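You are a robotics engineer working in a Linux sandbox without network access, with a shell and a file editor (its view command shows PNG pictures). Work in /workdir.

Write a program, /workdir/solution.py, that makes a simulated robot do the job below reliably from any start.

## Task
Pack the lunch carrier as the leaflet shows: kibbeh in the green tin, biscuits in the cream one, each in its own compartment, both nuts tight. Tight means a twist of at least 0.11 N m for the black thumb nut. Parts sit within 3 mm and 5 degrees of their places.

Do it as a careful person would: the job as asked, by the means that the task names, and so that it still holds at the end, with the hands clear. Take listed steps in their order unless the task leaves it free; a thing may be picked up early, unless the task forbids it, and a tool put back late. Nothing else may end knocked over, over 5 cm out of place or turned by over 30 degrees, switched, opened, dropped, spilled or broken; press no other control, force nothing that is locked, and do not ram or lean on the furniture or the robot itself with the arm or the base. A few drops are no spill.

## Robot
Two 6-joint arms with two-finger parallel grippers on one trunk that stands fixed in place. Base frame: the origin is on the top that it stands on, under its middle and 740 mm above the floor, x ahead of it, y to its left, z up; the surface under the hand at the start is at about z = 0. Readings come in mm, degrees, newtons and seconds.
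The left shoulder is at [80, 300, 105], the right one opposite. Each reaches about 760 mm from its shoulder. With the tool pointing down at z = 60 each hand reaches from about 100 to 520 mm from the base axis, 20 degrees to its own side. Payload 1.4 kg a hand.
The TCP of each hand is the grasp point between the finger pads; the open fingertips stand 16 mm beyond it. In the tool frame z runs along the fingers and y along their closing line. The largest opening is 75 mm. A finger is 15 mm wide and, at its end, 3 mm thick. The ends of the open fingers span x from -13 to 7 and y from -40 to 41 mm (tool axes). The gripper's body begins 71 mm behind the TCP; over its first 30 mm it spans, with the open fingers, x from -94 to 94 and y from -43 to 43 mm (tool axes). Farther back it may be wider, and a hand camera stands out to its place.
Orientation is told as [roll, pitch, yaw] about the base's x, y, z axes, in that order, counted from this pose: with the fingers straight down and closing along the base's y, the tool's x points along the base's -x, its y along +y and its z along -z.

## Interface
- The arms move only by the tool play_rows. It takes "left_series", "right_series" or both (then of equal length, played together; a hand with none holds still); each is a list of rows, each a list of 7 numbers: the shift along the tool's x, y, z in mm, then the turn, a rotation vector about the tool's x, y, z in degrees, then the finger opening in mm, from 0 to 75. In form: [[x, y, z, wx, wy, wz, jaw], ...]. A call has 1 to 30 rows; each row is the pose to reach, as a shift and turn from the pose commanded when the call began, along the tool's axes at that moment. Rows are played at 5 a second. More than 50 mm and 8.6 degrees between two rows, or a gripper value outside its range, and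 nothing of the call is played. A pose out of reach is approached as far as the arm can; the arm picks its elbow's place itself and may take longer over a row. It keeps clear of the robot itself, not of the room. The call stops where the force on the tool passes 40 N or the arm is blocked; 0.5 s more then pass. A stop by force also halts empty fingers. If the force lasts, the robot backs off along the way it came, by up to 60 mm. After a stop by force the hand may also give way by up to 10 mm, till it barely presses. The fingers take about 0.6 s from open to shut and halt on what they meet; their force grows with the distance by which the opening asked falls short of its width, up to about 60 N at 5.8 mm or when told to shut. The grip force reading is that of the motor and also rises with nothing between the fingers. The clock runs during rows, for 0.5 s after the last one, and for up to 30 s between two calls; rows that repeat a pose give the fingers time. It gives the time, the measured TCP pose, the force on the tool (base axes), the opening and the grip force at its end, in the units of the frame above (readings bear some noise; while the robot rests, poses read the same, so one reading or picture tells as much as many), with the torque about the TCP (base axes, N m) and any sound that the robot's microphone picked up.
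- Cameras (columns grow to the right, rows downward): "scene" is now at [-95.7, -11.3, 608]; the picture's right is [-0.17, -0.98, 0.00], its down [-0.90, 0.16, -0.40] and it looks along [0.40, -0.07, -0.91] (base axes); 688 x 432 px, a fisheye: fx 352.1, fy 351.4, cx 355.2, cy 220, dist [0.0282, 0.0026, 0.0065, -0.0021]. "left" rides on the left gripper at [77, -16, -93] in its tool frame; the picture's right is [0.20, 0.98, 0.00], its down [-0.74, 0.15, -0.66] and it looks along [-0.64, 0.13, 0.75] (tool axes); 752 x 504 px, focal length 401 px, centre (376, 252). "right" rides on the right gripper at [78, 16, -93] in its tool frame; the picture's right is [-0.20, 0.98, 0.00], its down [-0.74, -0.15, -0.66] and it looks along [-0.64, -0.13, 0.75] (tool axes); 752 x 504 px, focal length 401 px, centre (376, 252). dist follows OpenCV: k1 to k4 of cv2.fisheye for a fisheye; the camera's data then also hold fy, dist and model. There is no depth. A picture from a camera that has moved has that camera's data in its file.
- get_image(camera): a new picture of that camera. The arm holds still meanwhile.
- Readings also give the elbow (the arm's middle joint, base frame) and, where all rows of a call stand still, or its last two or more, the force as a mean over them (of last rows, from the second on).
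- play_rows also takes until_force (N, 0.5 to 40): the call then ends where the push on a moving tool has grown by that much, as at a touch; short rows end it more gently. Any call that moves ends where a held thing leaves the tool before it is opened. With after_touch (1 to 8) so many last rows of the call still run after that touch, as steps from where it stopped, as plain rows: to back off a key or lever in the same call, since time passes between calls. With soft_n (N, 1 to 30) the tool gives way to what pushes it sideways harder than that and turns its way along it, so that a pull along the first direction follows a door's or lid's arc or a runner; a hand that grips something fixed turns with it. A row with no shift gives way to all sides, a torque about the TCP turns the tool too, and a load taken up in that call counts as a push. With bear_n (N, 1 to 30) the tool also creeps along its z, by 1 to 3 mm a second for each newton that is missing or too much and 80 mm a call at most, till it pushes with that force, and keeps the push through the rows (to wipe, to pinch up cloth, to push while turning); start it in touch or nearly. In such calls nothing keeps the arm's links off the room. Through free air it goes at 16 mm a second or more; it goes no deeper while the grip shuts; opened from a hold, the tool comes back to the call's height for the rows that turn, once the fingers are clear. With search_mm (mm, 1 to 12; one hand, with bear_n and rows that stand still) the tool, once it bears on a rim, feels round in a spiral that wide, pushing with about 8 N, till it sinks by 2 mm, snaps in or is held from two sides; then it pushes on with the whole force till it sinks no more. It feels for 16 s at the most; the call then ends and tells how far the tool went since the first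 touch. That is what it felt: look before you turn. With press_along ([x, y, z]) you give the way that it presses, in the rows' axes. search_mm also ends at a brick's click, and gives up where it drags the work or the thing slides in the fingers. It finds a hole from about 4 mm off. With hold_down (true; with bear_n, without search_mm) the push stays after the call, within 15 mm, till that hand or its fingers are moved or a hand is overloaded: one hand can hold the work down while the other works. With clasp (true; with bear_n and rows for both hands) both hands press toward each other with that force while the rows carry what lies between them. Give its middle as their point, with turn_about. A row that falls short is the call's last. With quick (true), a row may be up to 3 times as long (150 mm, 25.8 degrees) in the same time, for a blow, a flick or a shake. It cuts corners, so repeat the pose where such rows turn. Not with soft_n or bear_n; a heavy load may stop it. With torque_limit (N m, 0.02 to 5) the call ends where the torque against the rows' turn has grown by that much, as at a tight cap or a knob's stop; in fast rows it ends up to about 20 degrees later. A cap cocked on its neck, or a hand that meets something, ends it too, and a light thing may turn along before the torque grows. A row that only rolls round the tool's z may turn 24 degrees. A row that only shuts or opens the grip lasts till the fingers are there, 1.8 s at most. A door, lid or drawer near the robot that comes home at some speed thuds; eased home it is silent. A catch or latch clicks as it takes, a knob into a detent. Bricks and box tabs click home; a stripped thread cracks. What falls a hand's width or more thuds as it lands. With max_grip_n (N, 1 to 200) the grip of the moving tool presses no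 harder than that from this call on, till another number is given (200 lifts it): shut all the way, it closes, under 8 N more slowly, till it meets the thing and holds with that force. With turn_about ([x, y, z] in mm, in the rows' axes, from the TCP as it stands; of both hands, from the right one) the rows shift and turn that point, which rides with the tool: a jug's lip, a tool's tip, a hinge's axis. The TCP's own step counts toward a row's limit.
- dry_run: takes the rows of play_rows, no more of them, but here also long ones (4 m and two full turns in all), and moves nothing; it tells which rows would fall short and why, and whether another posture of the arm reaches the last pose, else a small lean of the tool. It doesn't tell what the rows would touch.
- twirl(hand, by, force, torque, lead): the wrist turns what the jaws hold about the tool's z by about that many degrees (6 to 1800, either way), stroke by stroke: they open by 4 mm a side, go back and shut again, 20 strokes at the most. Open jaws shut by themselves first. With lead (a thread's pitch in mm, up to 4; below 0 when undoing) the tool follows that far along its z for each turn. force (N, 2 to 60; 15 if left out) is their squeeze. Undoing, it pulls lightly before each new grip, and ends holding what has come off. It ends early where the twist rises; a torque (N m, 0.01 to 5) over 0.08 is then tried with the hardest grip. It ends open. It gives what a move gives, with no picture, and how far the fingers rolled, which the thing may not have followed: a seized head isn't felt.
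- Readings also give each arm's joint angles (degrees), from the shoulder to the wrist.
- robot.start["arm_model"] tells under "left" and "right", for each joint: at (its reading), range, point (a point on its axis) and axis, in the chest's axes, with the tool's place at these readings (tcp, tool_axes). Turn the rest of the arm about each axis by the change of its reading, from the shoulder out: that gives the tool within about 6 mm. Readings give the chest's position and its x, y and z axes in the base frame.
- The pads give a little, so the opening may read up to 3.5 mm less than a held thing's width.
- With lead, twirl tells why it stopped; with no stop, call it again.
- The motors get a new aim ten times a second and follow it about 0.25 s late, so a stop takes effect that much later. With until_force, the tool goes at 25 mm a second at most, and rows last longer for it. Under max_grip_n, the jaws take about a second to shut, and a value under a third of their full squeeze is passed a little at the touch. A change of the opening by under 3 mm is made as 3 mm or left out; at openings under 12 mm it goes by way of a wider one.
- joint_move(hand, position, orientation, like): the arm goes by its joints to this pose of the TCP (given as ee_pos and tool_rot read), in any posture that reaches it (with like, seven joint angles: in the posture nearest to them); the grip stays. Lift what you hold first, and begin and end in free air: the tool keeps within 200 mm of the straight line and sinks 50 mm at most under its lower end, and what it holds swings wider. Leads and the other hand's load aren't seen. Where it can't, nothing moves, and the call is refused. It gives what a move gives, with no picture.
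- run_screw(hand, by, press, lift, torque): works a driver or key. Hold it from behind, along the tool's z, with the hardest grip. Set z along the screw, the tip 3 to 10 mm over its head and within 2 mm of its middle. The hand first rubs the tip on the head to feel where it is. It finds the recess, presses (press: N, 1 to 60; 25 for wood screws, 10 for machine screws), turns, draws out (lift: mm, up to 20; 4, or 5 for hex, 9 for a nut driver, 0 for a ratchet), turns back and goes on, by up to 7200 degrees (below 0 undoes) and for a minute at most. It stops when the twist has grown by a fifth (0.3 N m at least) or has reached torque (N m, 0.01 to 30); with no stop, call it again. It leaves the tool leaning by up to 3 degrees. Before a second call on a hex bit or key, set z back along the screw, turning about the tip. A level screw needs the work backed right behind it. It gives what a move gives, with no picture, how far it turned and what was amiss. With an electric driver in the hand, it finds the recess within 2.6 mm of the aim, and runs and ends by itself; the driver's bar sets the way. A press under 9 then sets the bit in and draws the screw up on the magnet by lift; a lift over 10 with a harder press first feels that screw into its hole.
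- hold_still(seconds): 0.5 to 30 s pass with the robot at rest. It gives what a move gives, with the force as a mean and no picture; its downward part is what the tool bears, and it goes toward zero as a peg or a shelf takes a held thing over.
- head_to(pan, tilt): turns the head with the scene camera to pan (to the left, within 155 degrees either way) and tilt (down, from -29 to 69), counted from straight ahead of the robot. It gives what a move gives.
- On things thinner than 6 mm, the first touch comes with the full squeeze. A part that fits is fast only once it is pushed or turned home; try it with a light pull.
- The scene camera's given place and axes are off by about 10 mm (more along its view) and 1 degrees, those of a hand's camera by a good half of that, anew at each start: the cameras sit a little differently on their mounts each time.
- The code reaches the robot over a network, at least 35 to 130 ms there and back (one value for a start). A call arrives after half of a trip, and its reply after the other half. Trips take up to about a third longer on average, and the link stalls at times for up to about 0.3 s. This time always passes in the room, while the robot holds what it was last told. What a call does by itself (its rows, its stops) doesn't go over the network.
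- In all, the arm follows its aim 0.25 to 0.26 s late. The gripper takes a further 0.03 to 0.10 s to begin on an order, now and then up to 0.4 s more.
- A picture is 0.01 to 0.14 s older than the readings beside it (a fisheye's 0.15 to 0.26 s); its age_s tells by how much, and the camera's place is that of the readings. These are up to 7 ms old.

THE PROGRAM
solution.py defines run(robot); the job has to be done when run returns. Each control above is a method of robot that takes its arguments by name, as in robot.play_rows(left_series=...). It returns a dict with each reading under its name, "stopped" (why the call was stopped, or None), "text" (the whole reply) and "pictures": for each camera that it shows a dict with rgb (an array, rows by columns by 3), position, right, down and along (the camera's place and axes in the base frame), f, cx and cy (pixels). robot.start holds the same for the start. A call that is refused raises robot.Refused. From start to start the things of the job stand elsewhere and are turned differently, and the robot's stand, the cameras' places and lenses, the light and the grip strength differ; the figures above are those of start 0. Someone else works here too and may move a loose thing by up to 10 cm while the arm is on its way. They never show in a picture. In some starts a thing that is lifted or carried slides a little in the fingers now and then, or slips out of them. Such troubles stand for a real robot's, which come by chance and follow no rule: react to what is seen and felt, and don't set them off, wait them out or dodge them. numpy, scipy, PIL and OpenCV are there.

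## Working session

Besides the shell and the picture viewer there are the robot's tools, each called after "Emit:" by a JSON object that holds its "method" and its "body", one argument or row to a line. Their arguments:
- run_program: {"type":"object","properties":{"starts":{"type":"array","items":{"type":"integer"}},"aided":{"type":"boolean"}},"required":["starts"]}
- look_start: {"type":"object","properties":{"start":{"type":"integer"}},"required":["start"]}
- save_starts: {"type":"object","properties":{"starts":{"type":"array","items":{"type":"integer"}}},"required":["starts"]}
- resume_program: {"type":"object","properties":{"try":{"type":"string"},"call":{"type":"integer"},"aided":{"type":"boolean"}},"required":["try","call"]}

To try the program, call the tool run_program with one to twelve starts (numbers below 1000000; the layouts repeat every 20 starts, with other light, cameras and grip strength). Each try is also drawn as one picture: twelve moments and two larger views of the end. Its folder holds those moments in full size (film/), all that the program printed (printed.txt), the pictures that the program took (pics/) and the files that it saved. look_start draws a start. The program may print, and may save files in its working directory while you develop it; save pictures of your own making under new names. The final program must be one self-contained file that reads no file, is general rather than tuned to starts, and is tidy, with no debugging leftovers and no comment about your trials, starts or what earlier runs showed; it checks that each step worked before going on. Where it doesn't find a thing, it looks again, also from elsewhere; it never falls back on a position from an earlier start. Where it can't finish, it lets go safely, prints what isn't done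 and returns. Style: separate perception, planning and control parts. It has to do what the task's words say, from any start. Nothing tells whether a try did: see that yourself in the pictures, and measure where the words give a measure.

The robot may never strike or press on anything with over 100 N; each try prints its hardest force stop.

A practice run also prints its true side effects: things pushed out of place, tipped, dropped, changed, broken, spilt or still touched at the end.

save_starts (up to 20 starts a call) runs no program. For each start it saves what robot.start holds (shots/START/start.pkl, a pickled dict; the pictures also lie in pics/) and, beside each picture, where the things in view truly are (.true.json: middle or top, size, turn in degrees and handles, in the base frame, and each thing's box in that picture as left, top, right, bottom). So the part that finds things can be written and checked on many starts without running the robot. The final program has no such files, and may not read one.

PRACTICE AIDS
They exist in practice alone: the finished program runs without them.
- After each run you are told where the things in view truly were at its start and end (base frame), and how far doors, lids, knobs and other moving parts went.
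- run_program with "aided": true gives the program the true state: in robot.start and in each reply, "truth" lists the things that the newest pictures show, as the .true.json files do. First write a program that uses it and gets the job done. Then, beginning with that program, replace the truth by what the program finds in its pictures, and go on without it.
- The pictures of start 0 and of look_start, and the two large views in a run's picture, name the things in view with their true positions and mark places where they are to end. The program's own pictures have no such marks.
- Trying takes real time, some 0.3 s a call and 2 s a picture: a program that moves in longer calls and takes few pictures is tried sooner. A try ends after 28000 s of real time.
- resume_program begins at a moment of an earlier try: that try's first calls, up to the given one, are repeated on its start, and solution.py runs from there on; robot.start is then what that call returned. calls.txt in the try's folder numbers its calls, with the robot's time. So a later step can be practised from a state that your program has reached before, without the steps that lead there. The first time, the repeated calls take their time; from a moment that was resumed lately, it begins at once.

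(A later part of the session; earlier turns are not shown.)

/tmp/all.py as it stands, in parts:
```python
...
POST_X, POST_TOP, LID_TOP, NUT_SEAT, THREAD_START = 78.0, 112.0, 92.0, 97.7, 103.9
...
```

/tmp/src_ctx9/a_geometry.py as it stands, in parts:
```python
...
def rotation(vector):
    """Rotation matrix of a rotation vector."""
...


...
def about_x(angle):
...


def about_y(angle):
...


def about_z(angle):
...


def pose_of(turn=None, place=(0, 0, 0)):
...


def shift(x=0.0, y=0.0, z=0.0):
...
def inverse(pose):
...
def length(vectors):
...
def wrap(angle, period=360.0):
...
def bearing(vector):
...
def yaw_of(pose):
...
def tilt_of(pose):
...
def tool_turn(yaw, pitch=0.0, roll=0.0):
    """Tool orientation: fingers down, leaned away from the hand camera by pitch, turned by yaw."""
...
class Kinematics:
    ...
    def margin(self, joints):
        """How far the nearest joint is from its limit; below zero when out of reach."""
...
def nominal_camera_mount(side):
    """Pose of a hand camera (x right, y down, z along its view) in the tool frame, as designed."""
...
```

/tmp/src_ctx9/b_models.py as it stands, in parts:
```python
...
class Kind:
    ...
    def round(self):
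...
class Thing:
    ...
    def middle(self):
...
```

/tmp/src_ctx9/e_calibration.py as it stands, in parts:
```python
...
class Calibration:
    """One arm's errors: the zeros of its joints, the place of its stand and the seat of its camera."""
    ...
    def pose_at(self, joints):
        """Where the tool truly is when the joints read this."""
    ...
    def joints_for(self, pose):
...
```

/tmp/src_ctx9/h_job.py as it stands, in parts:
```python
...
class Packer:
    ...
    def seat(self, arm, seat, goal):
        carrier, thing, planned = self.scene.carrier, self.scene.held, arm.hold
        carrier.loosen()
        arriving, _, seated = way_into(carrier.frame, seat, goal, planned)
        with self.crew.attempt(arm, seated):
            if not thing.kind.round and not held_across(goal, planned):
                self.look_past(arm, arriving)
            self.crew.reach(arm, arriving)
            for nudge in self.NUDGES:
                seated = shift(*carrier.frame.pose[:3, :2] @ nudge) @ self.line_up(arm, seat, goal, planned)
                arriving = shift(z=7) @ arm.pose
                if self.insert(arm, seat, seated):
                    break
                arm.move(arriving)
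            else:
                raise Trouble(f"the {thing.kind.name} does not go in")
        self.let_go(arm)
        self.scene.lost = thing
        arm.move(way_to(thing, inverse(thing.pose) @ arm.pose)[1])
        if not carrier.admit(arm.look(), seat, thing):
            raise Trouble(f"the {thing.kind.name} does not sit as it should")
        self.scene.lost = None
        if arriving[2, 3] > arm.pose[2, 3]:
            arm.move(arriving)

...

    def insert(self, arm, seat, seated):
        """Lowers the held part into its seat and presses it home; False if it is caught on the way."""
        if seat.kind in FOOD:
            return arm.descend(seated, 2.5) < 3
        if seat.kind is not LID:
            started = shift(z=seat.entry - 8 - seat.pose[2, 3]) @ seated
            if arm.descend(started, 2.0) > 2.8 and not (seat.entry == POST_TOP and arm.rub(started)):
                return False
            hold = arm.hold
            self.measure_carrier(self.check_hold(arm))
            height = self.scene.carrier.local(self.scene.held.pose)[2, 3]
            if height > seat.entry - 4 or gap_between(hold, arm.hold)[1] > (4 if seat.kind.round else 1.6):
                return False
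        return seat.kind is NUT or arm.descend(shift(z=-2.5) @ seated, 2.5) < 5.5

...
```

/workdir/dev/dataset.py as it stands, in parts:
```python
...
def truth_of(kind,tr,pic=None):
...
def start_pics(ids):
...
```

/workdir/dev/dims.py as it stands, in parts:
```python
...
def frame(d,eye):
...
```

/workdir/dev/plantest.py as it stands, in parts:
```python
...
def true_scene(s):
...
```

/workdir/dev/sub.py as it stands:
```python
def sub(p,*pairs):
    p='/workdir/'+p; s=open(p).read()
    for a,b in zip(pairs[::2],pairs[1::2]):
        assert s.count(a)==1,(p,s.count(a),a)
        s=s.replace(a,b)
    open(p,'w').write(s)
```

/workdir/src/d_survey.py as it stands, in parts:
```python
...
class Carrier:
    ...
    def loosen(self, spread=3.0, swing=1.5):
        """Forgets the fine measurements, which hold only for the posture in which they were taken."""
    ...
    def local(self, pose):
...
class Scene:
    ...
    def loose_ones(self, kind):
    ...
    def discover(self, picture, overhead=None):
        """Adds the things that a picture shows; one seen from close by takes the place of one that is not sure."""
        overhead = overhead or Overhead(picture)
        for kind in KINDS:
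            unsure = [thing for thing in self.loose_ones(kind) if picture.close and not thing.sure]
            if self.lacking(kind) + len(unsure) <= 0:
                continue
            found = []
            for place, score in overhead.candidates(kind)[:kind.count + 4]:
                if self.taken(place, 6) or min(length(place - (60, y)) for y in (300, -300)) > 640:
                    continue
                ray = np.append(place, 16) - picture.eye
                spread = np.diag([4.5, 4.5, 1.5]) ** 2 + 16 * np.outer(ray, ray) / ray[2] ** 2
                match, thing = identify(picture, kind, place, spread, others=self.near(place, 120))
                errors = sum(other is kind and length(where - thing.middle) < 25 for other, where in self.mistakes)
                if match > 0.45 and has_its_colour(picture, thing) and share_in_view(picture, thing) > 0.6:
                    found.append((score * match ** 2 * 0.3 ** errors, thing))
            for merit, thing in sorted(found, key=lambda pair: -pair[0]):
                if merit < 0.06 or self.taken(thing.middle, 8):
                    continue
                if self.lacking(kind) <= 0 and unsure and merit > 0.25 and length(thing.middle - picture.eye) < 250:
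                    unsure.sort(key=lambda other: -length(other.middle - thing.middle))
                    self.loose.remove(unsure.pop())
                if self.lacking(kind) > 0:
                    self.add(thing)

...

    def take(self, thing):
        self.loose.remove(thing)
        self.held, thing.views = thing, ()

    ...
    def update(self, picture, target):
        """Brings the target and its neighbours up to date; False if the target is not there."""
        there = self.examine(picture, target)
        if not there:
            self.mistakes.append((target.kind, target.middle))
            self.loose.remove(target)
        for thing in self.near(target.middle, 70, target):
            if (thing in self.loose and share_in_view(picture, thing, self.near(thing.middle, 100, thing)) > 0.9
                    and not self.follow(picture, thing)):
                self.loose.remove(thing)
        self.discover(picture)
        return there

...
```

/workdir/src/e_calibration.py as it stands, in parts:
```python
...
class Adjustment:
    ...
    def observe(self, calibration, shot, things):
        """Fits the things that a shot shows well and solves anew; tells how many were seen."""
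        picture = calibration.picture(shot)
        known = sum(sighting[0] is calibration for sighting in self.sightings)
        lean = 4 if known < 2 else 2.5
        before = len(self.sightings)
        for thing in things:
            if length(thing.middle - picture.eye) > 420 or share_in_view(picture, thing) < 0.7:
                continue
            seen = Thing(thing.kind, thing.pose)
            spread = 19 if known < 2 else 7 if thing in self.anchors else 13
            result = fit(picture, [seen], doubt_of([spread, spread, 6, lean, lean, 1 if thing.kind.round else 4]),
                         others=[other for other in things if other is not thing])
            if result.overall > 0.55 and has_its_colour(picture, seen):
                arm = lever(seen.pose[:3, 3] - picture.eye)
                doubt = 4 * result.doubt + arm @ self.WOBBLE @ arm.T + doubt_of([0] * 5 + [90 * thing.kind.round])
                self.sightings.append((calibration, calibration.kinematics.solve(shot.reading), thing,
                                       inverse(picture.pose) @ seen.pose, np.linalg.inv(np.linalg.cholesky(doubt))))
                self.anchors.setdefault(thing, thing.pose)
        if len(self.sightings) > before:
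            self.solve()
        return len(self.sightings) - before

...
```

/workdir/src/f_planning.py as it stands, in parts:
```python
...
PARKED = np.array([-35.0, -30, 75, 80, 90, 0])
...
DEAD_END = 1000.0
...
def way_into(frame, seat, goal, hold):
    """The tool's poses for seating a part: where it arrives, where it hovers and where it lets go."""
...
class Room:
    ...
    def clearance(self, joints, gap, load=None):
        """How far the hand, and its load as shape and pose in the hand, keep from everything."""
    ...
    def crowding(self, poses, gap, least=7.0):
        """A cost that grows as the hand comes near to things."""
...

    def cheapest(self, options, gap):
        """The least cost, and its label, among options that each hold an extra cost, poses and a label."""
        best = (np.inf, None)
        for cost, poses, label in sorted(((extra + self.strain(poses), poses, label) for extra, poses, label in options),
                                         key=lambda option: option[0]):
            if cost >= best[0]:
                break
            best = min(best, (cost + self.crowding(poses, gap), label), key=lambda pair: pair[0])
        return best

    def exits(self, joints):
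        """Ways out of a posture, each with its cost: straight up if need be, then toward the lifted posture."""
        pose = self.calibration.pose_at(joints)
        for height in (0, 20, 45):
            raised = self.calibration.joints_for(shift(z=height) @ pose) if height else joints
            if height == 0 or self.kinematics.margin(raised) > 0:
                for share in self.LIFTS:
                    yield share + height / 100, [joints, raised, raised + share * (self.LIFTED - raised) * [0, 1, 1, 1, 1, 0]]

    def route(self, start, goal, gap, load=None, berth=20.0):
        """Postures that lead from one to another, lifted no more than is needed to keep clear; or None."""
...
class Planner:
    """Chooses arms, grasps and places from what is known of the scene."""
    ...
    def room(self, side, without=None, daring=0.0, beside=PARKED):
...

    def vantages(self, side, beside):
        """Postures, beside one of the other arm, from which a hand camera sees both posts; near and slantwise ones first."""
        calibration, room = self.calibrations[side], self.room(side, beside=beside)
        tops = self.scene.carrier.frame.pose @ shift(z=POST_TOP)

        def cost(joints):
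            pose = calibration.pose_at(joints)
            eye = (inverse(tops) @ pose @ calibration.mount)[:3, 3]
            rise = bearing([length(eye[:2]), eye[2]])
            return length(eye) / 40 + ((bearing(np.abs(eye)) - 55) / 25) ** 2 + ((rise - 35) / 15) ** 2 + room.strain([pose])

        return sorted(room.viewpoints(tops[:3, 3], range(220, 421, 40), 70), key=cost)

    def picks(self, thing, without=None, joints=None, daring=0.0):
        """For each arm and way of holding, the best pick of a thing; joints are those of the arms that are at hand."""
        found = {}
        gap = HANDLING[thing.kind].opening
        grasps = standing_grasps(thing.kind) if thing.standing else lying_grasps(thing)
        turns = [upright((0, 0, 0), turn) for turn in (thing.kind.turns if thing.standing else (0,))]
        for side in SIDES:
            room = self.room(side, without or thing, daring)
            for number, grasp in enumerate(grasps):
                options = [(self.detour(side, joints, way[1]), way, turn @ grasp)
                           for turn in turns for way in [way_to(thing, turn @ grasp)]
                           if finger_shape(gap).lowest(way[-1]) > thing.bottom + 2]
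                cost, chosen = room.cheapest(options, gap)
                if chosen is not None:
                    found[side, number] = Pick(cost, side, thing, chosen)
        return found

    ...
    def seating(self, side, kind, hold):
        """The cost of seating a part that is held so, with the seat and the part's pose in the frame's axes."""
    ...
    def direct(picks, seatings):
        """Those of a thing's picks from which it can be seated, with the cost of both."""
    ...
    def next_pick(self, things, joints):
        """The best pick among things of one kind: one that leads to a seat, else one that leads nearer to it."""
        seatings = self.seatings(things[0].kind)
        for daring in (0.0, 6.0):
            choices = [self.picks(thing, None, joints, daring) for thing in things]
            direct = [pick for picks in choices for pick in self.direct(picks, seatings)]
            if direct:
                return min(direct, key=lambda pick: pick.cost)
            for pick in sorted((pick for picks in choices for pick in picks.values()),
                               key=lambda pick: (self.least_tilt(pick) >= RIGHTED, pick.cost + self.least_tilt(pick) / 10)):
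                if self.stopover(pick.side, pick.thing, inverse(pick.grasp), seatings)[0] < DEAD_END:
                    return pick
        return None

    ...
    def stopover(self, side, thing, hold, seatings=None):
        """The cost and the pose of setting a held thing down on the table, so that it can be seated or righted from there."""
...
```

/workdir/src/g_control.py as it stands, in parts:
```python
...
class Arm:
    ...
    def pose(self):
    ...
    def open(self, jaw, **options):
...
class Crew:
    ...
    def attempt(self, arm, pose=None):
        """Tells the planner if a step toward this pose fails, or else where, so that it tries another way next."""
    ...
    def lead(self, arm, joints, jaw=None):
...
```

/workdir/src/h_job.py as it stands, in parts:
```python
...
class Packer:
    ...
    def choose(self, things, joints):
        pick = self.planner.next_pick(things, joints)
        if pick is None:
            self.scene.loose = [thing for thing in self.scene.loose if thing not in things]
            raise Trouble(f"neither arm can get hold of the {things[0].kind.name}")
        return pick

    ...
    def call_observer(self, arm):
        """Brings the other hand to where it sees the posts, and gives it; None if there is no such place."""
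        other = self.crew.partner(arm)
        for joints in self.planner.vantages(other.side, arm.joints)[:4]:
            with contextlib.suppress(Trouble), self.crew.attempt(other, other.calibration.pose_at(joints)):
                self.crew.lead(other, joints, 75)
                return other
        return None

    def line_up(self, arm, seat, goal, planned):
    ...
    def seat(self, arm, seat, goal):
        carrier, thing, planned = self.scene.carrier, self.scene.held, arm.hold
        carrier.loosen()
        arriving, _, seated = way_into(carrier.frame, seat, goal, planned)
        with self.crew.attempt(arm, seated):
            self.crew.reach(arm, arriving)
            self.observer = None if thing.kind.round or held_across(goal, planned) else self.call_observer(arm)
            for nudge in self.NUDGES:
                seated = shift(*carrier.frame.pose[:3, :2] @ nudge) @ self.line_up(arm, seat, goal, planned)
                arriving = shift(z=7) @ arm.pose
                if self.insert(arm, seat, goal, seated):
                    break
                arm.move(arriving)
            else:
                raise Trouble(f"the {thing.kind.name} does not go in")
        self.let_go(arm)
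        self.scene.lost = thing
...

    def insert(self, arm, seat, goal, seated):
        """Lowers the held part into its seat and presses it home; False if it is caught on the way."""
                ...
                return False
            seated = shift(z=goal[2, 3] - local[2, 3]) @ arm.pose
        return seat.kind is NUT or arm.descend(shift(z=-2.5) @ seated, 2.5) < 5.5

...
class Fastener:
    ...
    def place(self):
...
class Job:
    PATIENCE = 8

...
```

```bash
cd /workdir && python - <<'EOF'
exec(open('dev/sub.py').read())
sub('src/h_job.py',
'''                if self.insert(arm, seat, goal, seated):''','''                if self.insert(arm, seat, seated):''',
'''    def insert(self, arm, seat, goal, seated):''','''    def insert(self, arm, seat, seated):''',
'''            seated = shift(z=goal[2, 3] - local[2, 3]) @ arm.pose
''','',
'''            self.scene.loose = [thing for thing in self.scene.loose if thing not in things]
''','''            for thing in things:
                self.scene.dismiss(thing)
''',
'''    PATIENCE = 8''','''    PATIENCE = 12''')
sub('src/d_survey.py',
'''    def take(self, thing):''','''    def dismiss(self, thing):
        """Forgets a loose thing, and trusts its like less in that place."""
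        self.mistakes.append((thing.kind, thing.middle))
        self.loose.remove(thing)

    def take(self, thing):''',
'''            self.mistakes.append((target.kind, target.middle))
            self.loose.remove(target)
''','''            self.dismiss(target)
''')
sub('src/f_planning.py',
'''        """The best pick among things of one kind: one that leads to a seat, else one that leads nearer to it."""''',
'''        """The best pick among things of one kind: one that leads to a seat, or a much easier one that leads nearer to it."""''',
'''            direct = [pick for picks in choices for pick in self.direct(picks, seatings)]
            if direct:
                return min(direct, key=lambda pick: pick.cost)
''','''            best = min((pick for picks in choices for pick in self.direct(picks, seatings)),
                       key=lambda pick: pick.cost, default=None)
            limit = best.cost if best else DEAD_END
''',
'''                if self.stopover(pick.side, pick.thing, inverse(pick.grasp), seatings)[0] < DEAD_END:
                    return pick
''','''                spare = limit - pick.cost
                if spare > 5 and self.stopover(pick.side, pick.thing, inverse(pick.grasp), seatings)[0] < spare:
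                    return pick
            if best:
                return best
''')
EOF
cat > /tmp/p4.py <<'EOF'
exec(open('/workdir/dev/dataset.py').read())
rows=[]
for s,pic,tr in start_pics(range(20)):
    for k in KINDS:
        for t in truth_of(k,tr):
            c=np.array(t['centre'][:2]); rows.append((min(length(c-(60,y)) for y in (300,-300)),s,k.name,c))
rows.sort(key=lambda r:-r[0]); print(rows[:6]); a=np.array([r[3] for r in rows]); print(a.min(0),a.max(0))
EOF
python /tmp/p4.py; (python dev/plantest.py 0 1 2 3 4 5 6 7 8 9 > /tmp/pa.txt 2>&1 &) ; python dev/plantest.py 10 11 12 13 14 15 16 17 18 19; sleep 20; cat /tmp/pa.txt
```

```text
[(np.float64(508.1299046503758), 12, 'kibbeh', array([480., -14.])), (np.float64(495.3473528747277), 0, 'kibbeh', array([472.,  25.])), (np.float64(492.309861774066), 2, 'kibbeh', array([460., -13.])), (np.float64(490.02550954006466), 19, 'kibbeh', array([455., -10.])), (np.float64(483.4511350695125), 2, 'cream tin', array([494., 513.])), (np.float64(475.9180601742279), 6, 'biscuit', array([447., -23.]))]
[ -22. -507.] [513. 542.]
10 42s gre:L0(2.5) kib:L12(3.0) kib:L12(3.6) kib:L24(4.5) kib:L24(4.9) cre:L12(2.5) bis:L12(3.8) bis:R24(4.3) bis:L24(4.9) bis:L34(5.3) lid:R24(3.0) han:L44(5.6) nut:L25(3.1) nut:L->(281,-12,t104) nut:R->(326,-24,t22) nut:L25(3.0) thr:L15x6(6.1) thr:L15x16(3.4)
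11 38s gre:L24(3.2) kib:R12(3.5) kib:R12(3.6) kib:R12(3.8) kib:R24(4.5) cre:L24(3.2) bis:R12(4.0) bis:R12(3.9) bis:R0(4.4) bis:R->(362,-156,t0) bis:R24(4.7) lid:R12(1.9) han:R12(3.0) nut:R15(2.5) nut:R15(3.1) thr:R15x16(3.3) thr:R15x16(3.6)
12 18s gre:L0(2.3) kib:L12(3.2) kib:L12(3.8) kib:R12(4.0) kib:L17(4.6) cre:L12(2.6) bis:L12(3.6) bis:L24(4.4) bis:R24(4.5) bis:L24(5.1) lid:R24(2.7) han:L44(5.6) nut:L15(2.4) nut:R25(3.3) thr:L15x11(4.1) thr:L15x16(3.5)
13 26s gre:L12(4.4) kib:R12(3.6) kib:R12(3.5) kib:R12(4.3) kib:R24(4.7) cre:L24(3.2) bis:R12(3.9) bis:R12(4.1) bis:R12(4.6) bis:R24(5.2) lid:R12(2.1) han:R24(3.6) nut:R15(2.5) nut:R15(3.0) thr:R15x16(3.3) thr:L15x16(3.7)
14 20s gre:L12(2.1) kib:L12(2.9) kib:R12(3.5) kib:L12(4.0) kib:R12(4.5) cre:L12(2.0) bis:L12(3.6) bis:R12(4.0) bis:R24(4.7) bis:L24(5.4) lid:R24(2.6) han:R34(5.0) nut:L15(2.4) nut:R25(3.3) thr:L15x11(3.8) thr:L15x16(3.3)
15 39s gre:L0(2.2) kib:L12(3.2) kib:R12(3.8) kib:L12(4.2) kib:L->(344,165,t12) kib:L24(4.5) cre:L12(3.2) bis:L12(3.8) bis:L12(4.1) bis:R12(4.8) bis:L24(4.8) lid:R24(2.7) han:R24(3.6) nut:R15(2.4) nut:L25(3.1) thr:R15x16(3.7) thr:L15x16(3.3)
16 47s gre:L0(3.0) kib:R12(3.0) kib:R12(3.7) kib:R12(3.9) kib:L24(4.4) cre:L12(2.9) bis:R12(3.2) bis:R0(4.4) bis:R0(4.5) bis:R->(311,30,t0) bis:L12(4.4) lid:R12(1.8) han:R12(3.2) nut:R15(3.1) nut:R30(6.1) thr:L15x16(3.4) thr:R15x16(3.3)
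17 46s gre:L0(2.8) kib:L0(3.0) kib:L12(4.0) kib:L24(4.6) kib:R->(227,6,t23) kib:R24(4.9) cre:L12(2.2) bis:R24(4.1) bis:R24(4.7) bis:R24(5.2) bis:R34(6.6) lid:R24(3.2) han:L24(4.0) nut:L15(2.4) nut:L35(6.9) thr:L15x11(5.6) thr:L15x16(3.4)
18 12s gre:L0(2.3) kib:L12(3.6) kib:L12(3.7) kib:L24(4.4) kib:L24(4.8) cre:L12(4.4) bis:L12(4.1) bis:L24(4.3) bis:L24(4.8) bis:R34(5.1) lid:R24(3.5) han:L44(5.7) nut:R25(3.4) nut:L25(4.0) thr:L15x16(3.4) thr:L15x11(4.4)
19 38s gre:L12(2.3) kib:R12(3.6) kib:R12(3.8) kib:L24(4.0) kib:R->(170,-3,t91) kib:L->(218,111,t22) kib:L12(3.4) cre:L12(3.0) bis:R12(4.1) bis:R12(4.4) bis:R24(4.9) bis:R0(5.7) lid:R12(2.1) han:R24(3.7) nut:R15(2.4) nut:R25(3.8) thr:R15x16(3.3) thr:L15x16(3.2)
0 20s gre:L0(2.5) kib:L12(2.9) kib:R12(3.4) kib:R12(3.8) kib:L24(4.3) cre:L12(2.0) bis:L12(3.2) bis:R12(3.8) bis:R12(4.5) bis:L24(5.2) lid:R12(2.0) han:R24(5.3) nut:R15(2.4) nut:R15(2.9) thr:L15x16(3.6) thr:L15x16(3.4)
1 23s gre:L->(221,249,t0) gre:L12(2.3) kib:R12(3.2) kib:R12(3.5) kib:L13(3.6) kib:L12(3.5) cre:L12(2.0) bis:R12(3.8) bis:R12(3.9) bis:L24(4.3) bis:L24(5.1) lid:R12(2.1) han:L44(6.6) nut:R15(2.5) nut:L15(2.6) thr:L15x16(3.5) thr:L15x16(3.5)
2 22s gre:L12(2.0) kib:L12(3.0) kib:L12(3.4) kib:L24(4.2) kib:L24(4.7) cre:L12(3.8) bis:L12(3.7) bis:L12(4.0) bis:L24(4.6) bis:L24(5.2) lid:R->(215,120,t0) lid:L12(1.9) han:L24(3.2) nut:L15(2.4) nut:L15(2.5) thr:L15x16(3.6) thr:L15x16(3.4)
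3 25s gre:L->(212,240,t0) gre:L0(3.6) kib:R12(3.2) kib:R12(3.5) kib:L12(3.8) kib:R11(4.2) cre:L12(2.0) bis:R12(3.6) bis:R12(3.8) bis:R24(5.4) bis:L24(6.2) lid:R12(2.0) han:R24(6.0) nut:R15(3.5) nut:R30(8.5) thr:L15x16(3.5) thr:L15x16(3.5)
4 25s gre:L0(2.4) kib:L0(3.2) kib:L12(3.7) kib:L12(3.7) kib:L24(4.5) cre:L12(2.4) bis:L12(4.0) bis:R24(4.1) bis:L24(4.8) bis:L24(5.0) lid:R24(3.0) han:L24(3.5) nut:L15(2.7) nut:L15(3.5) thr:L15x16(3.4) thr:L15x16(3.4)
5 22s gre:L12(1.9) kib:L12(3.2) kib:L12(3.8) kib:L12(4.3) kib:R12(4.5) cre:L12(4.5) bis:L24(4.1) bis:L0(4.3) bis:R24(4.4) bis:L24(5.4) lid:R24(2.7) han:R24(3.8) nut:R15(2.5) nut:L35(4.3) thr:L15x16(3.6) thr:L15x16(3.4)
6 23s gre:L12(1.9) kib:L0(3.0) kib:L12(3.5) kib:L12(3.7) kib:L24(4.6) cre:L12(2.0) bis:L0(3.7) bis:L12(4.0) bis:R24(4.8) bis:L24(5.3) lid:R34(4.0) han:L24(3.7) nut:L15(2.3) nut:L15(2.3) thr:L15x16(3.5) thr:L15x16(3.5)
7 22s gre:R24(2.6) kib:R12(3.6) kib:R12(3.6) kib:R12(4.0) kib:R24(5.0) cre:R34(4.2) bis:R12(4.0) bis:R12(4.1) bis:R12(4.4) bis:R24(4.7) lid:R12(2.1) han:R12(3.4) nut:R15(2.3) nut:R30(5.7) thr:R15x16(3.6) thr:R15x16(3.5)
8 23s gre:L0(2.4) kib:L0(3.1) kib:L12(3.7) kib:R24(4.1) kib:L24(4.7) cre:L12(2.0) bis:L24(4.0) bis:R24(4.3) bis:L24(5.0) bis:R34(5.1) lid:R24(2.8) han:R34(4.6) nut:R15(2.7) nut:L30(4.1) thr:L15x11(3.8) thr:L15x16(3.2)
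9 36s gre:L12(1.9) kib:L12(3.4) kib:L12(3.9) kib:R34(5.7) kib:R->(221,99,t23) kib:L24(4.8) cre:L12(2.0) bis:L12(3.7) bis:L0(4.0) bis:L12(4.6) bis:L24(5.3) lid:R34(4.1) han:L24(4.2) nut:L15(2.3) nut:L15(2.7) thr:L15x16(3.4) thr:L15x16(3.4)
```

```bash
cd /workdir && python - <<'EOF'
exec(open('dev/sub.py').read())
sub('src/d_survey.py',"for y in (300, -300)) > 640:","for y in (300, -300)) > 585:")
EOF
cat > dev/vantest.py <<'EOF'
import sys; NS=list(map(int,sys.argv[1:])); sys.argv=['x']
exec(open('/workdir/dev/plantest.py').read())
for s in NS:
    sc=true_scene(s); cal={x:Calibration(x) for x in SIDES}; P=Planner(sc,cal)
    for seat in sc.carrier.seats[:11]:
        t=sc.loose_ones(seat.kind)[0]; sc.loose.remove(t); seat.thing=t
    sc.carrier.loosen(); h=sc.loose_ones(HANDLE)[0]; pk=P.next_pick([h],{x:PARKED for x in SIDES}); hold=inverse(pk.grasp); sc.take(h)
    ch=P.seating(pk.side,HANDLE,hold)[1]; w=way_into(sc.carrier.frame,*ch,hold); q=cal[pk.side].joints_for(w[0]); o=SIDES[pk.side=='left']
    t0=time.time(); V=P.vantages(o,q); out=[]
    for v in V[:3]:
        T=cal[o].pose_at(v); e=(inverse(sc.carrier.frame.pose@shift(z=112))@T@cal[o].mount)[:3,3]
        r=P.room(o,beside=q).route(PARKED,v,75)
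        out.append(f'd{length(e):.0f} a{bearing(np.abs(e)):.0f} r{bearing([length(e[:2]),e[2]]):.0f} tcp{length(T[:3,3]-w[0][:3,3]):.0f} m{cal[o].kinematics.margin(v):.0f}'+(' NOROUTE' if r is None else ''))
    print(s,pk.side[0],sc.carrier.frame.middle[:2].round(),round(yaw_of(sc.carrier.frame.pose)),len(V),' | '.join(out),f'{time.time()-t0:.0f}s',flush=True)
EOF
(python dev/vantest.py 0 1 2 3 4 5 6 7 8 9 > /tmp/pa.txt 2>&1 &) ; python dev/vantest.py 10 11 12 13 14 15 16 17 18 19; sleep 5; cat /tmp/pa.txt
```

```text
10 l [365. 104.] -15 3 d380 a62 r19 tcp240 m33 | d420 a62 r19 tcp279 m26 | d380 a83 r19 tcp242 m12 0s
11 r [252. -91.] -93 2 d380 a36 r19 tcp242 m24 | d420 a36 r19 tcp282 m16 0s
12 l [307. 101.] -40 4 d340 a53 r19 tcp204 m17 | d380 a53 r19 tcp244 m9 | d380 a88 r19 tcp242 m29 0s
13 r [311. -58.] -84 2 d380 a35 r19 tcp243 m24 | d420 a35 r19 tcp282 m16 0s
14 r [286.  66.] 5 0  0s
15 r [256.  93.] -92 0  0s
16 r [211. -46.] 101 1 d380 a19 r19 tcp242 m14 0s
17 l [178. 157.] 88 3 d380 a19 r19 tcp243 m29 | d420 a19 r19 tcp283 m21 | d380 a16 r19 tcp243 m9 0s
18 l [347. 126.] 164 4 d380 a66 r19 tcp240 m33 | d340 a79 r19 tcp203 m20 | d420 a66 r19 tcp280 m27 0s
19 r [291.  12.] -90 1 d380 a45 r19 tcp243 m12 0s
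0 r [216.  31.] -1 0  0s
1 l [197.  63.] 176 2 d380 a67 r19 tcp240 m16 | d340 a78 r19 tcp203 m6 0s
2 l [326. 207.] -47 4 d380 a42 r19 tcp243 m15 | d380 a77 r19 tcp242 m37 | d420 a77 r19 tcp281 m32 0s
3 r [189.  31.] 179 0  0s
4 l [287. 153.] 116 3 d380 a59 r19 tcp242 m33 | d420 a59 r19 tcp282 m26 | d380 a24 r19 tcp243 m12 0s
5 r [294.  97.] -101 0  0s
6 l [293. 190.] -83 4 d380 a39 r19 tcp243 m36 | d420 a39 r19 tcp282 m30 | d380 a4 r19 tcp243 m15 0s
7 r [ 251. -147.] -89 3 d380 a29 r19 tcp242 m31 | d420 a29 r19 tcp282 m23 | d380 a6 r19 tcp242 m10 0s
8 r [302. 115.] -83 0  0s
9 l [290. 190.] -90 4 d380 a32 r19 tcp243 m36 | d420 a32 r19 tcp283 m30 | d380 a3 r19 tcp243 m15 0s
```

```bash
cd /workdir && python - <<'EOF'
import re
s=open('src/f_planning.py').read()
a=s.index('    def vantages(self'); b=s.index('    def picks(self')
s=s[:a]+'''    def vantage(self, side, beside):
        """A pose, beside a posture of the other arm, from which a hand camera sees the posts' tops slantwise; or None."""
        tops = self.scene.carrier.frame.pose @ shift(z=POST_TOP)
        back = inverse(self.calibrations[side].mount)
        options = []
        for heading, dip, roll, aim, distance in itertools.product(range(0, 360, 15), (18, 28, 38), (-70, -35, 0, 35, 70),
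                                                                   (-16, -6), range(260, 461, 40)):
            gaze = pose_of(about_z(heading) @ about_y(90 + dip) @ about_z(90 + roll))
            pose = tops @ gaze @ pose_of(about_x(aim), (0, 0, -distance)) @ back
            options.append((distance / 30 + ((abs(wrap(heading, 180)) - 55) / 25) ** 2 + ((dip - 35) / 15) ** 2
                            - ((180 - tilt_of(pose)) / 30) ** 2, [pose], pose))
        return self.room(side, beside=beside).cheapest([option for option in options if option[2][2, 3] > 110], 75, 30)[1]

'''+s[b:]
s=s.replace('''    def cheapest(self, options, gap):''','''    def cheapest(self, options, gap, least=7.0):''').replace("(cost + self.crowding(poses, gap), label)","(cost + self.crowding(poses, gap, least), label)")
open('src/f_planning.py','w').write(s)
EOF
grep -n "def crowding" -A 9 src/f_planning.py; python - <<'EOF'
exec(open('/workdir/dev/core.py').read())
# check the gaze construction: camera axes for heading 0
for roll in (0,):
  for aim in (-16,):
    g=about_z(0)@about_y(90+28)@about_z(90+roll); print(g, g@about_x(aim)); print('target in camera', (about_x(aim).T@[0,0,300]))
print((pose_of(tool_turn(0,25))@nominal_camera_mount('left'))[:3,:3])
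EOF
```

```text
137:    def crowding(self, poses, gap, least=7.0):
138-        """A cost that grows as the hand comes near to things."""
139-        nearest = least + 18
140-        for pose in poses[::-1]:
141-            nearest = min(nearest, self.clearance(self.calibration.joints_for(pose), gap))
142-            if nearest < least:
143-                return np.inf
144-        return 12 / (nearest - least + 4) - 12 / 22
145-
146-    def cheapest(self, options, gap, least=7.0):
[[-0.    0.47  0.88]
 [ 1.    0.    0.  ]
 [-0.    0.88 -0.47]] [[-0.    0.21  0.98]
 [ 1.    0.    0.  ]
 [-0.    0.98 -0.21]]
target in camera [  0.   -82.69 288.38]
[[-0.18  0.39  0.9 ]
 [ 0.98  0.15  0.13]
 [-0.09  0.91 -0.41]]
```

```bash
cd /workdir && python - <<'EOF'
exec(open('dev/sub.py').read())
sub('src/f_planning.py','''            options.append((distance / 30 + ((abs(wrap(heading, 180)) - 55) / 25) ** 2 + ((dip - 35) / 15) ** 2
                            - ((180 - tilt_of(pose)) / 30) ** 2, [pose], pose))
        return self.room(side, beside=beside).cheapest([option for option in options if option[2][2, 3] > 110], 75, 30)[1]
''','''            if pose[2, 3] > POST_TOP:
                options.append((distance / 25 + ((abs(wrap(heading, 180)) - 55) / 22) ** 2, [pose], pose))
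        return self.room(side, beside=beside).cheapest(options, 75, 20)[1]
''')
sub('src/h_job.py','''        for joints in self.planner.vantages(other.side, arm.joints)[:4]:
            with contextlib.suppress(Trouble), self.crew.attempt(other, other.calibration.pose_at(joints)):
                self.crew.lead(other, joints, 75)
                return other
        return None
''','''        for _ in range(4):
            pose = self.planner.vantage(other.side, arm.joints)
            if pose is not None:
                with contextlib.suppress(Trouble), self.crew.attempt(other, pose):
                    self.crew.lead(other, other.calibration.joints_for(pose), 75)
                    return other
        return None
''')
sub('dev/vantest.py',"V=P.vantages(o,q)","V=[cal[o].joints_for(T) for T in [P.vantage(o,q)] if T is not None]","m{cal[o].kinematics.margin(v):.0f}'","m{cal[o].kinematics.margin(v):.0f} {v.round()} at{T[:3,3].round()}'")
EOF
(python dev/vantest.py 0 1 2 3 4 5 6 7 8 9 > /tmp/pa.txt 2>&1 &) ; python dev/vantest.py 10 11 12 13 14 15 16 17 18 19; sleep 5; cat /tmp/pa.txt
```

```text
10 l [365. 104.] -15 1 d300 a60 r18 tcp168 m12 [  24.    1.  100.   48.   45. -106.] at[390. -60. 193.] 1s
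11 r [252. -91.] -93 1 d340 a60 r18 tcp204 m17 [104. -10.  99.  71. 134.  51.] at[ 83.  18. 211.] NOROUTE 12s
12 l [307. 101.] -40 1 d340 a60 r18 tcp206 m28 [ 36. -15. 106.  60.  65. -50.] at[ 272. -100.  190.] 1s
13 r [311. -58.] -84 1 d340 a45 r18 tcp205 m31 [ 84. -28. 114.  57. 121.  23.] at[155.  68. 211.] 1s
14 r [286.  66.] 5 0  1s
15 r [256.  93.] -92 0  1s
16 r [211. -46.] 101 1 d380 a45 r18 tcp244 m17 [122. -37. 119.  71. 128.  89.] at[ 14.  95. 200.] NOROUTE 12s
17 l [178. 157.] 88 1 d340 a30 r18 tcp205 m35 [102. -20. 110.  53. 120.  22.] at[ 71. -13. 211.] 2s
18 l [347. 126.] 164 1 d300 a60 r18 tcp168 m20 [ 29.  -2. 105.  42.  48. -98.] at[369. -38. 193.] 1s
19 r [291.  12.] -90 1 d340 a45 r18 tcp205 m22 [ 79. -48. 121.  66. 114.  13.] at[149. 154. 211.] 1s
0 r [216.  31.] -1 0  1s
1 l [197.  63.] 176 1 d340 a75 r28 tcp195 m21 [ 42. -36. 112.  67.  65. -90.] at[ 214. -121.  239.] 1s
2 l [326. 207.] -47 1 d340 a60 r28 tcp195 m39 [ 70.  -2.  92.  49. 102. -47.] at[255.  37. 239.] 1s
3 r [189.  31.] 179 0  1s
4 l [287. 153.] 116 1 d340 a60 r28 tcp195 m24 [ 88.  -2.  90.  64. 123. -15.] at[169.  11. 239.] 1s
5 r [294.  97.] -101 1 d340 a60 r18 tcp205 m11 [ 68. -61. 120.  77. 110.   8.] at[142. 229. 211.] 1s
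6 l [293. 190.] -83 1 d340 a45 r18 tcp206 m29 [ 92.   6.  93.  59. 131.  -3.] at[162.  33. 188.] 1s
7 r [ 251. -147.] -89 1 d380 a45 r18 tcp244 m20 [ 99. -11. 100.  68. 119.  37.] at[ 77.  21. 202.] 2s
8 r [302. 115.] -83 1 d340 a60 r18 tcp206 m13 [ 28. -65. 127.  75.  74.  22.] at[116. 201. 188.] 1s
9 l [290. 190.] -90 1 d340 a45 r18 tcp205 m40 [ 87.  -5.  99.  48. 119.  20.] at[148.  48. 211.] 1s
```

```bash
cd /workdir && cat > /tmp/v2.py <<'EOF'
import sys; NS=list(map(int,sys.argv[1:])); sys.argv=['x']
exec(open('/workdir/dev/plantest.py').read())
for s in NS:
    sc=true_scene(s); cal={x:Calibration(x) for x in SIDES}; P=Planner(sc,cal)
    for seat in sc.carrier.seats[:11]:
        t=sc.loose_ones(seat.kind)[0]; sc.loose.remove(t); seat.thing=t
    sc.carrier.loosen(); h=sc.loose_ones(HANDLE)[0]; pk=P.next_pick([h],{x:PARKED for x in SIDES}); hold=inverse(pk.grasp); sc.take(h)
    ch=P.seating(pk.side,HANDLE,hold)[1]; w=way_into(sc.carrier.frame,*ch,hold); q=cal[pk.side].joints_for(w[0]); o=SIDES[pk.side=='left']
    room=P.room(o,beside=q); tops=sc.carrier.frame.pose@shift(z=112); back=inverse(cal[o].mount); out=[]; n=0
    for distance,heading,dip,roll,aim,side in itertools.product(range(300,461,40),range(0,360,15),(10,20,30,40),range(-120,121,30),(-18,-5),(-24,0,24)):
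        gaze=pose_of(about_z(heading)@about_y(90+dip)@about_z(90+roll)); pose=tops@gaze@pose_of(about_x(aim)@about_y(side),(0,0,-distance))@back
        if pose[2,3]<112: continue
        j=cal[o].joints_for(pose)
        if room.kinematics.margin(j)>4:
            c=room.clearance(j,75)
            if c>20: out.append((distance,heading,dip,roll,aim,side,round(c),j.round()))
        if len(out)>5: break
    print(s,o,sc.carrier.frame.middle[:2].round(),round(yaw_of(tops))); [print('  ',x) for x in out]
EOF
(python /tmp/v2.py 0 3 > /tmp/pa.txt 2>&1 &) ; python /tmp/v2.py 14 15; sleep 8; cat /tmp/pa.txt
```

```text
14 left [286.  66.] 5
   (300, 210, 30, 90, -5, -24, 30, array([ -5.,  24.,  87.,  81.,  41., 113.]))
   (300, 225, 20, 120, -5, -24, 30, array([-12.,  34., 101.,  79.,  16.,  81.]))
   (300, 225, 30, 120, -5, -24, 30, array([-11.,  23., 103.,  70.,  21.,  91.]))
   (300, 225, 40, 120, -5, -24, 30, array([ -9.,  13., 103.,  66.,  27.,  98.]))
   (300, 240, 20, 90, -18, -24, 30, array([-25.,   7., 119.,  79.,  40., 110.]))
   (300, 240, 20, 120, -18, -24, 30, array([-24.,  24., 115.,  77.,  26.,  76.]))
15 left [256.  93.] -92
   (300, 0, 20, 120, -5, -24, 24, array([-47.,  -9., 154.,  59.,  14.,  90.]))
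   (300, 0, 30, 120, -18, -24, 23, array([-51., -14., 140.,  83.,  34.,  74.]))
   (300, 0, 30, 120, -5, -24, 28, array([-45., -27., 150.,  62.,  20., 103.]))
   (300, 15, 10, -30, -18, 24, 30, array([-25.,  -9., 114.,  83.,  41., -73.]))
   (300, 30, 10, -30, -18, 24, 27, array([-35., -27., 126.,  83.,  41., -65.]))
   (300, 60, 10, 0, -18, -24, 26, array([134., -44., 129.,  82., 145.,  58.]))
0 left [216.  31.] -1
   (300, 210, 20, 90, -5, -24, 30, array([  2.,  23., 100.,  78.,  36., 112.]))
   (300, 210, 40, 120, -5, -24, 22, array([ 6., 21., 93., 79., 28., 86.]))
   (300, 225, 20, 120, -5, -24, 30, array([ -5.,  25., 115.,  69.,  15.,  86.]))
   (300, 225, 30, 120, -5, -24, 30, array([ -4.,  13., 116.,  63.,  21.,  96.]))
   (300, 225, 40, 120, -18, -24, 30, array([ -4.,  10., 102.,  82.,  38.,  83.]))
   (300, 225, 40, 120, -5, -24, 25, array([ -1.,   2., 115.,  60.,  27., 103.]))
3 left [189.  31.] 179
   (300, 30, 20, 90, -5, -24, 30, array([  2.,  17., 108.,  76.,  36., 112.]))
   (300, 30, 30, 120, -5, -24, 30, array([  5.,  26., 100.,  82.,  23.,  78.]))
   (300, 30, 40, 120, -5, -24, 22, array([  6.,  15., 101.,  76.,  28.,  87.]))
   (300, 45, 20, 120, -5, -24, 30, array([ -5.,  20., 122.,  68.,  15.,  84.]))
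   (300, 45, 30, 120, -18, -24, 30, array([ -7.,  15., 111.,  83.,  33.,  75.]))
   (300, 45, 30, 120, -5, -24, 30, array([ -4.,   7., 122.,  63.,  21.,  95.]))
```

```bash
cd /workdir && python - <<'EOF'
s=open('src/f_planning.py').read()
a=s.index('    def vantage(self'); b=s.index('    def picks(self')
s=s[:a]+'''    def vantage(self, side, beside):
        """A pose, beside a posture of the other arm, from which a hand camera sees the posts' tops slantwise; or None."""
        tops = self.scene.carrier.frame.pose @ shift(z=POST_TOP)
        backs = [(distance, pose_of(about_z(roll) @ rotation(aim), (0, 0, -distance)) @ inverse(self.calibrations[side].mount))
                 for distance in range(300, 421, 40) for roll in range(-30, 211, 30)
                 for aim in ((-16, 0, 0), (-9, 22, 0), (-9, -22, 0))]
        options = []
        for heading, dip, (distance, back) in itertools.product(range(0, 360, 15), (16, 26, 36), backs):
            pose = tops @ pose_of(about_z(heading) @ about_y(90 + dip)) @ back
            slant = abs(abs(wrap(heading, 180)) - 55)
            if pose[2, 3] > POST_TOP and slant < 40:
                options.append((distance / 25 + (slant / 22) ** 2 + 400 / length(pose[:2, 3]), [pose], pose))
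        return self.room(side, beside=beside).cheapest(options, 15, 20)[1]

'''+s[b:]
open('src/f_planning.py','w').write(s)
exec(open('dev/sub.py').read())
sub('src/h_job.py',"other.calibration.joints_for(pose), 75)","other.calibration.joints_for(pose), 15)")
sub('dev/vantest.py',"PARKED,v,75","PARKED,v,15")
EOF
(python dev/vantest.py 0 1 2 3 4 5 6 7 8 9 > /tmp/pa.txt 2>&1 &) ; python dev/vantest.py 10 11 12 13 14 15 16 17 18 19; sleep 8; cat /tmp/pa.txt
```

```text
10 l [365. 104.] -15 1 d300 a60 r16 tcp196 m48 [ 33. -15. 127.  32.  64.  40.] at[258. -56. 134.] 1s
11 r [252. -91.] -93 1 d300 a45 r26 tcp192 m31 [ 39. -38. 144.  35.  52.  72.] at[138.  61. 153.] 3s
12 l [307. 101.] -40 1 d300 a60 r16 tcp192 m33 [ 28.   1. 100.  55.  62. -20.] at[323. -87. 156.] 0s
13 r [311. -58.] -84 1 d300 a45 r16 tcp199 m35 [ 38. -38. 140.  38.  72.  50.] at[188.  90. 134.] 1s
14 r [286.  66.] 5 1 d300 a75 r16 tcp190 m15 [ -7. -17. 114.  73.  55. -47.] at[269. 254. 156.] 1s
15 r [256.  93.] -92 1 d300 a60 r16 tcp191 m7 [115. -27. 122.  81. 126.  32.] at[ 76. 149. 156.] NOROUTE 5s
16 r [211. -46.] 101 1 d300 a75 r36 tcp181 m16 [ 17.  27.  87.  72.  28. 100.] at[376.  26. 183.] 1s
17 l [178. 157.] 88 1 d340 a45 r16 tcp220 m16 [ 39.  24.  65.  72.  51. -79.] at[357.  32. 191.] 1s
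18 l [347. 126.] 164 1 d300 a75 r16 tcp192 m22 [ 27.  22.  74.  66.  58. -31.] at[392. -57. 156.] 1s
19 r [291.  12.] -90 1 d300 a45 r16 tcp191 m28 [ 93. -31. 125.  60. 117.  -7.] at[128. 107. 156.] NOROUTE 14s
0 r [216.  31.] -1 1 d300 a45 r36 tcp182 m17 [ -4.   8. 112.  71.  28.  94.] at[351. 150. 183.] 1s
1 l [197.  63.] 176 1 d300 a75 r16 tcp192 m19 [ 28.  -0. 100.  69.  55. -44.] at[ 279. -107.  156.] 1s
2 l [326. 207.] -47 1 d300 a60 r26 tcp187 m42 [ 77.   2. 103.  46. 110. -70.] at[237.  44. 166.] 0s
3 r [189.  31.] 179 1 d300 a45 r36 tcp182 m17 [ -4.   3. 118.  71.  28.  93.] at[324. 150. 183.] 1s
4 l [287. 153.] 116 1 d300 a45 r26 tcp188 m38 [ 85.  -9. 113.  50. 115. -61.] at[192.  -7. 166.] 2s
5 r [294.  97.] -101 1 d300 a45 r16 tcp191 m15 [ 59. -62. 133.  73.  92. -47.] at[152. 221. 156.] 1s
6 l [293. 190.] -83 1 d300 a60 r16 tcp191 m27 [ 93.  23.  75.  61. 120.   1.] at[118. 119. 156.] 3s
7 r [ 251. -147.] -89 1 d300 a45 r26 tcp192 m27 [ 58. -31. 143.  19.  68.  91.] at[127.  -4. 153.] 6s
8 r [302. 115.] -83 1 d300 a60 r16 tcp191 m12 [100. -27. 122.  76. 125.  24.] at[115. 142. 156.] NOROUTE 10s
9 l [290. 190.] -90 1 d300 a45 r16 tcp191 m36 [ 92.  13.  88.  52. 116.  -9.] at[127.  95. 156.] 3s
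```

```bash
cd /workdir && python - <<'EOF'
exec(open('dev/sub.py').read())
sub('src/f_planning.py','''then toward the lifted posture."""''','''then toward the lifted or the parked one."""''',
'''                for share in self.LIFTS:
                    yield share + height / 100, [joints, raised, raised + share * (self.LIFTED - raised) * [0, 1, 1, 1, 1, 0]]
''','''                for cost, change in [(share, share * (self.LIFTED - raised)) for share in self.LIFTS] + [(1.2, PARKED - raised)]:
                    yield cost + height / 100, [joints, raised, raised + change * [0, 1, 1, 1, 1, 0]]
''')
EOF
(python dev/vantest.py 6 7 8 9 > /tmp/pa.txt 2>&1 &) ; python dev/vantest.py 11 15 19; sleep 3; cat /tmp/pa.txt; cat exp/h2.py | head -60
```

```text
11 r [252. -91.] -93 1 d300 a45 r26 tcp192 m31 [ 39. -38. 144.  35.  52.  72.] at[138.  61. 153.] 3s
15 r [256.  93.] -92 1 d300 a60 r16 tcp191 m7 [115. -27. 122.  81. 126.  32.] at[ 76. 149. 156.] 6s
19 r [291.  12.] -90 1 d300 a45 r16 tcp191 m28 [ 93. -31. 125.  60. 117.  -7.] at[128. 107. 156.] 5s
6 l [293. 190.] -83 1 d300 a60 r16 tcp191 m27 [ 93.  23.  75.  61. 120.   1.] at[118. 119. 156.] 3s
7 r [ 251. -147.] -89 1 d300 a45 r26 tcp192 m27 [ 58. -31. 143.  19.  68.  91.] at[127.  -4. 153.] 3s
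8 r [302. 115.] -83 1 d300 a60 r16 tcp191 m12 [100. -27. 122.  76. 125.  24.] at[115. 142. 156.] 4s
9 l [290. 190.] -90 1 d300 a45 r16 tcp191 m36 [ 92.  13.  88.  52. 116.  -9.] at[127.  95. 156.] 3s
def experiment(R):
    job = Job(R); job.persist(job.lookout.begin); crew, scene, packer = job.crew, job.scene, job.packer
    rng = np.random.default_rng(int(time.time()) % 9973)
    try:
        nuts = [t for t in scene.loose_ones(NUT) if t.middle[0] > 100]
        picks = [p for t in nuts for p in crew.planner.picks(t).values()]
        pick = min(picks, key=lambda p: p.cost); arm, thing = crew.arms[pick.side], pick.thing
        crew.reach(arm, way_to(thing, pick.grasp)[0], 42); ok = scene.examine(arm.look(), thing)
        crew.reach(arm, way_to(thing, pick.grasp)[1]); ok = ok and scene.examine(arm.look(), thing) and thing.standing
        if ok:
            _, hov, grip = way_to(thing, pick.grasp); arm.descend(grip)
            w = 29.0; out = []
            for k in range(150):
                try:
                    arm.open(w + 6); g0 = arm.gap; aim = g0 - round(g0 - (w - 1.0)); off = rng.choice([0.1, 0.2, 0.3, 0.38])
                    arm.open(aim + off); f = arm.squeeze; out.append((g0, aim, off, arm.gap, f))
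                    w = aim + 0.2 if f < .5 else (0.7 * w + 0.3 * (aim + f / 2.6) if f < 5 else w)
                except Halt as h: trace('halt', h)
            pickle.dump(out, open('trial.pkl', 'wb')); arm.open(42); arm.move(hov)
    except Exception as e:
        trace('trial failed', repr(e))
        with contextlib.suppress(Trouble): job.recover(e)
    try:
        job.pack(); job.fasten(); job.persist(crew.park); print('done')
    except Failure as failure:
        job.give_up(); print('Stopped', failure, job.undone())
```

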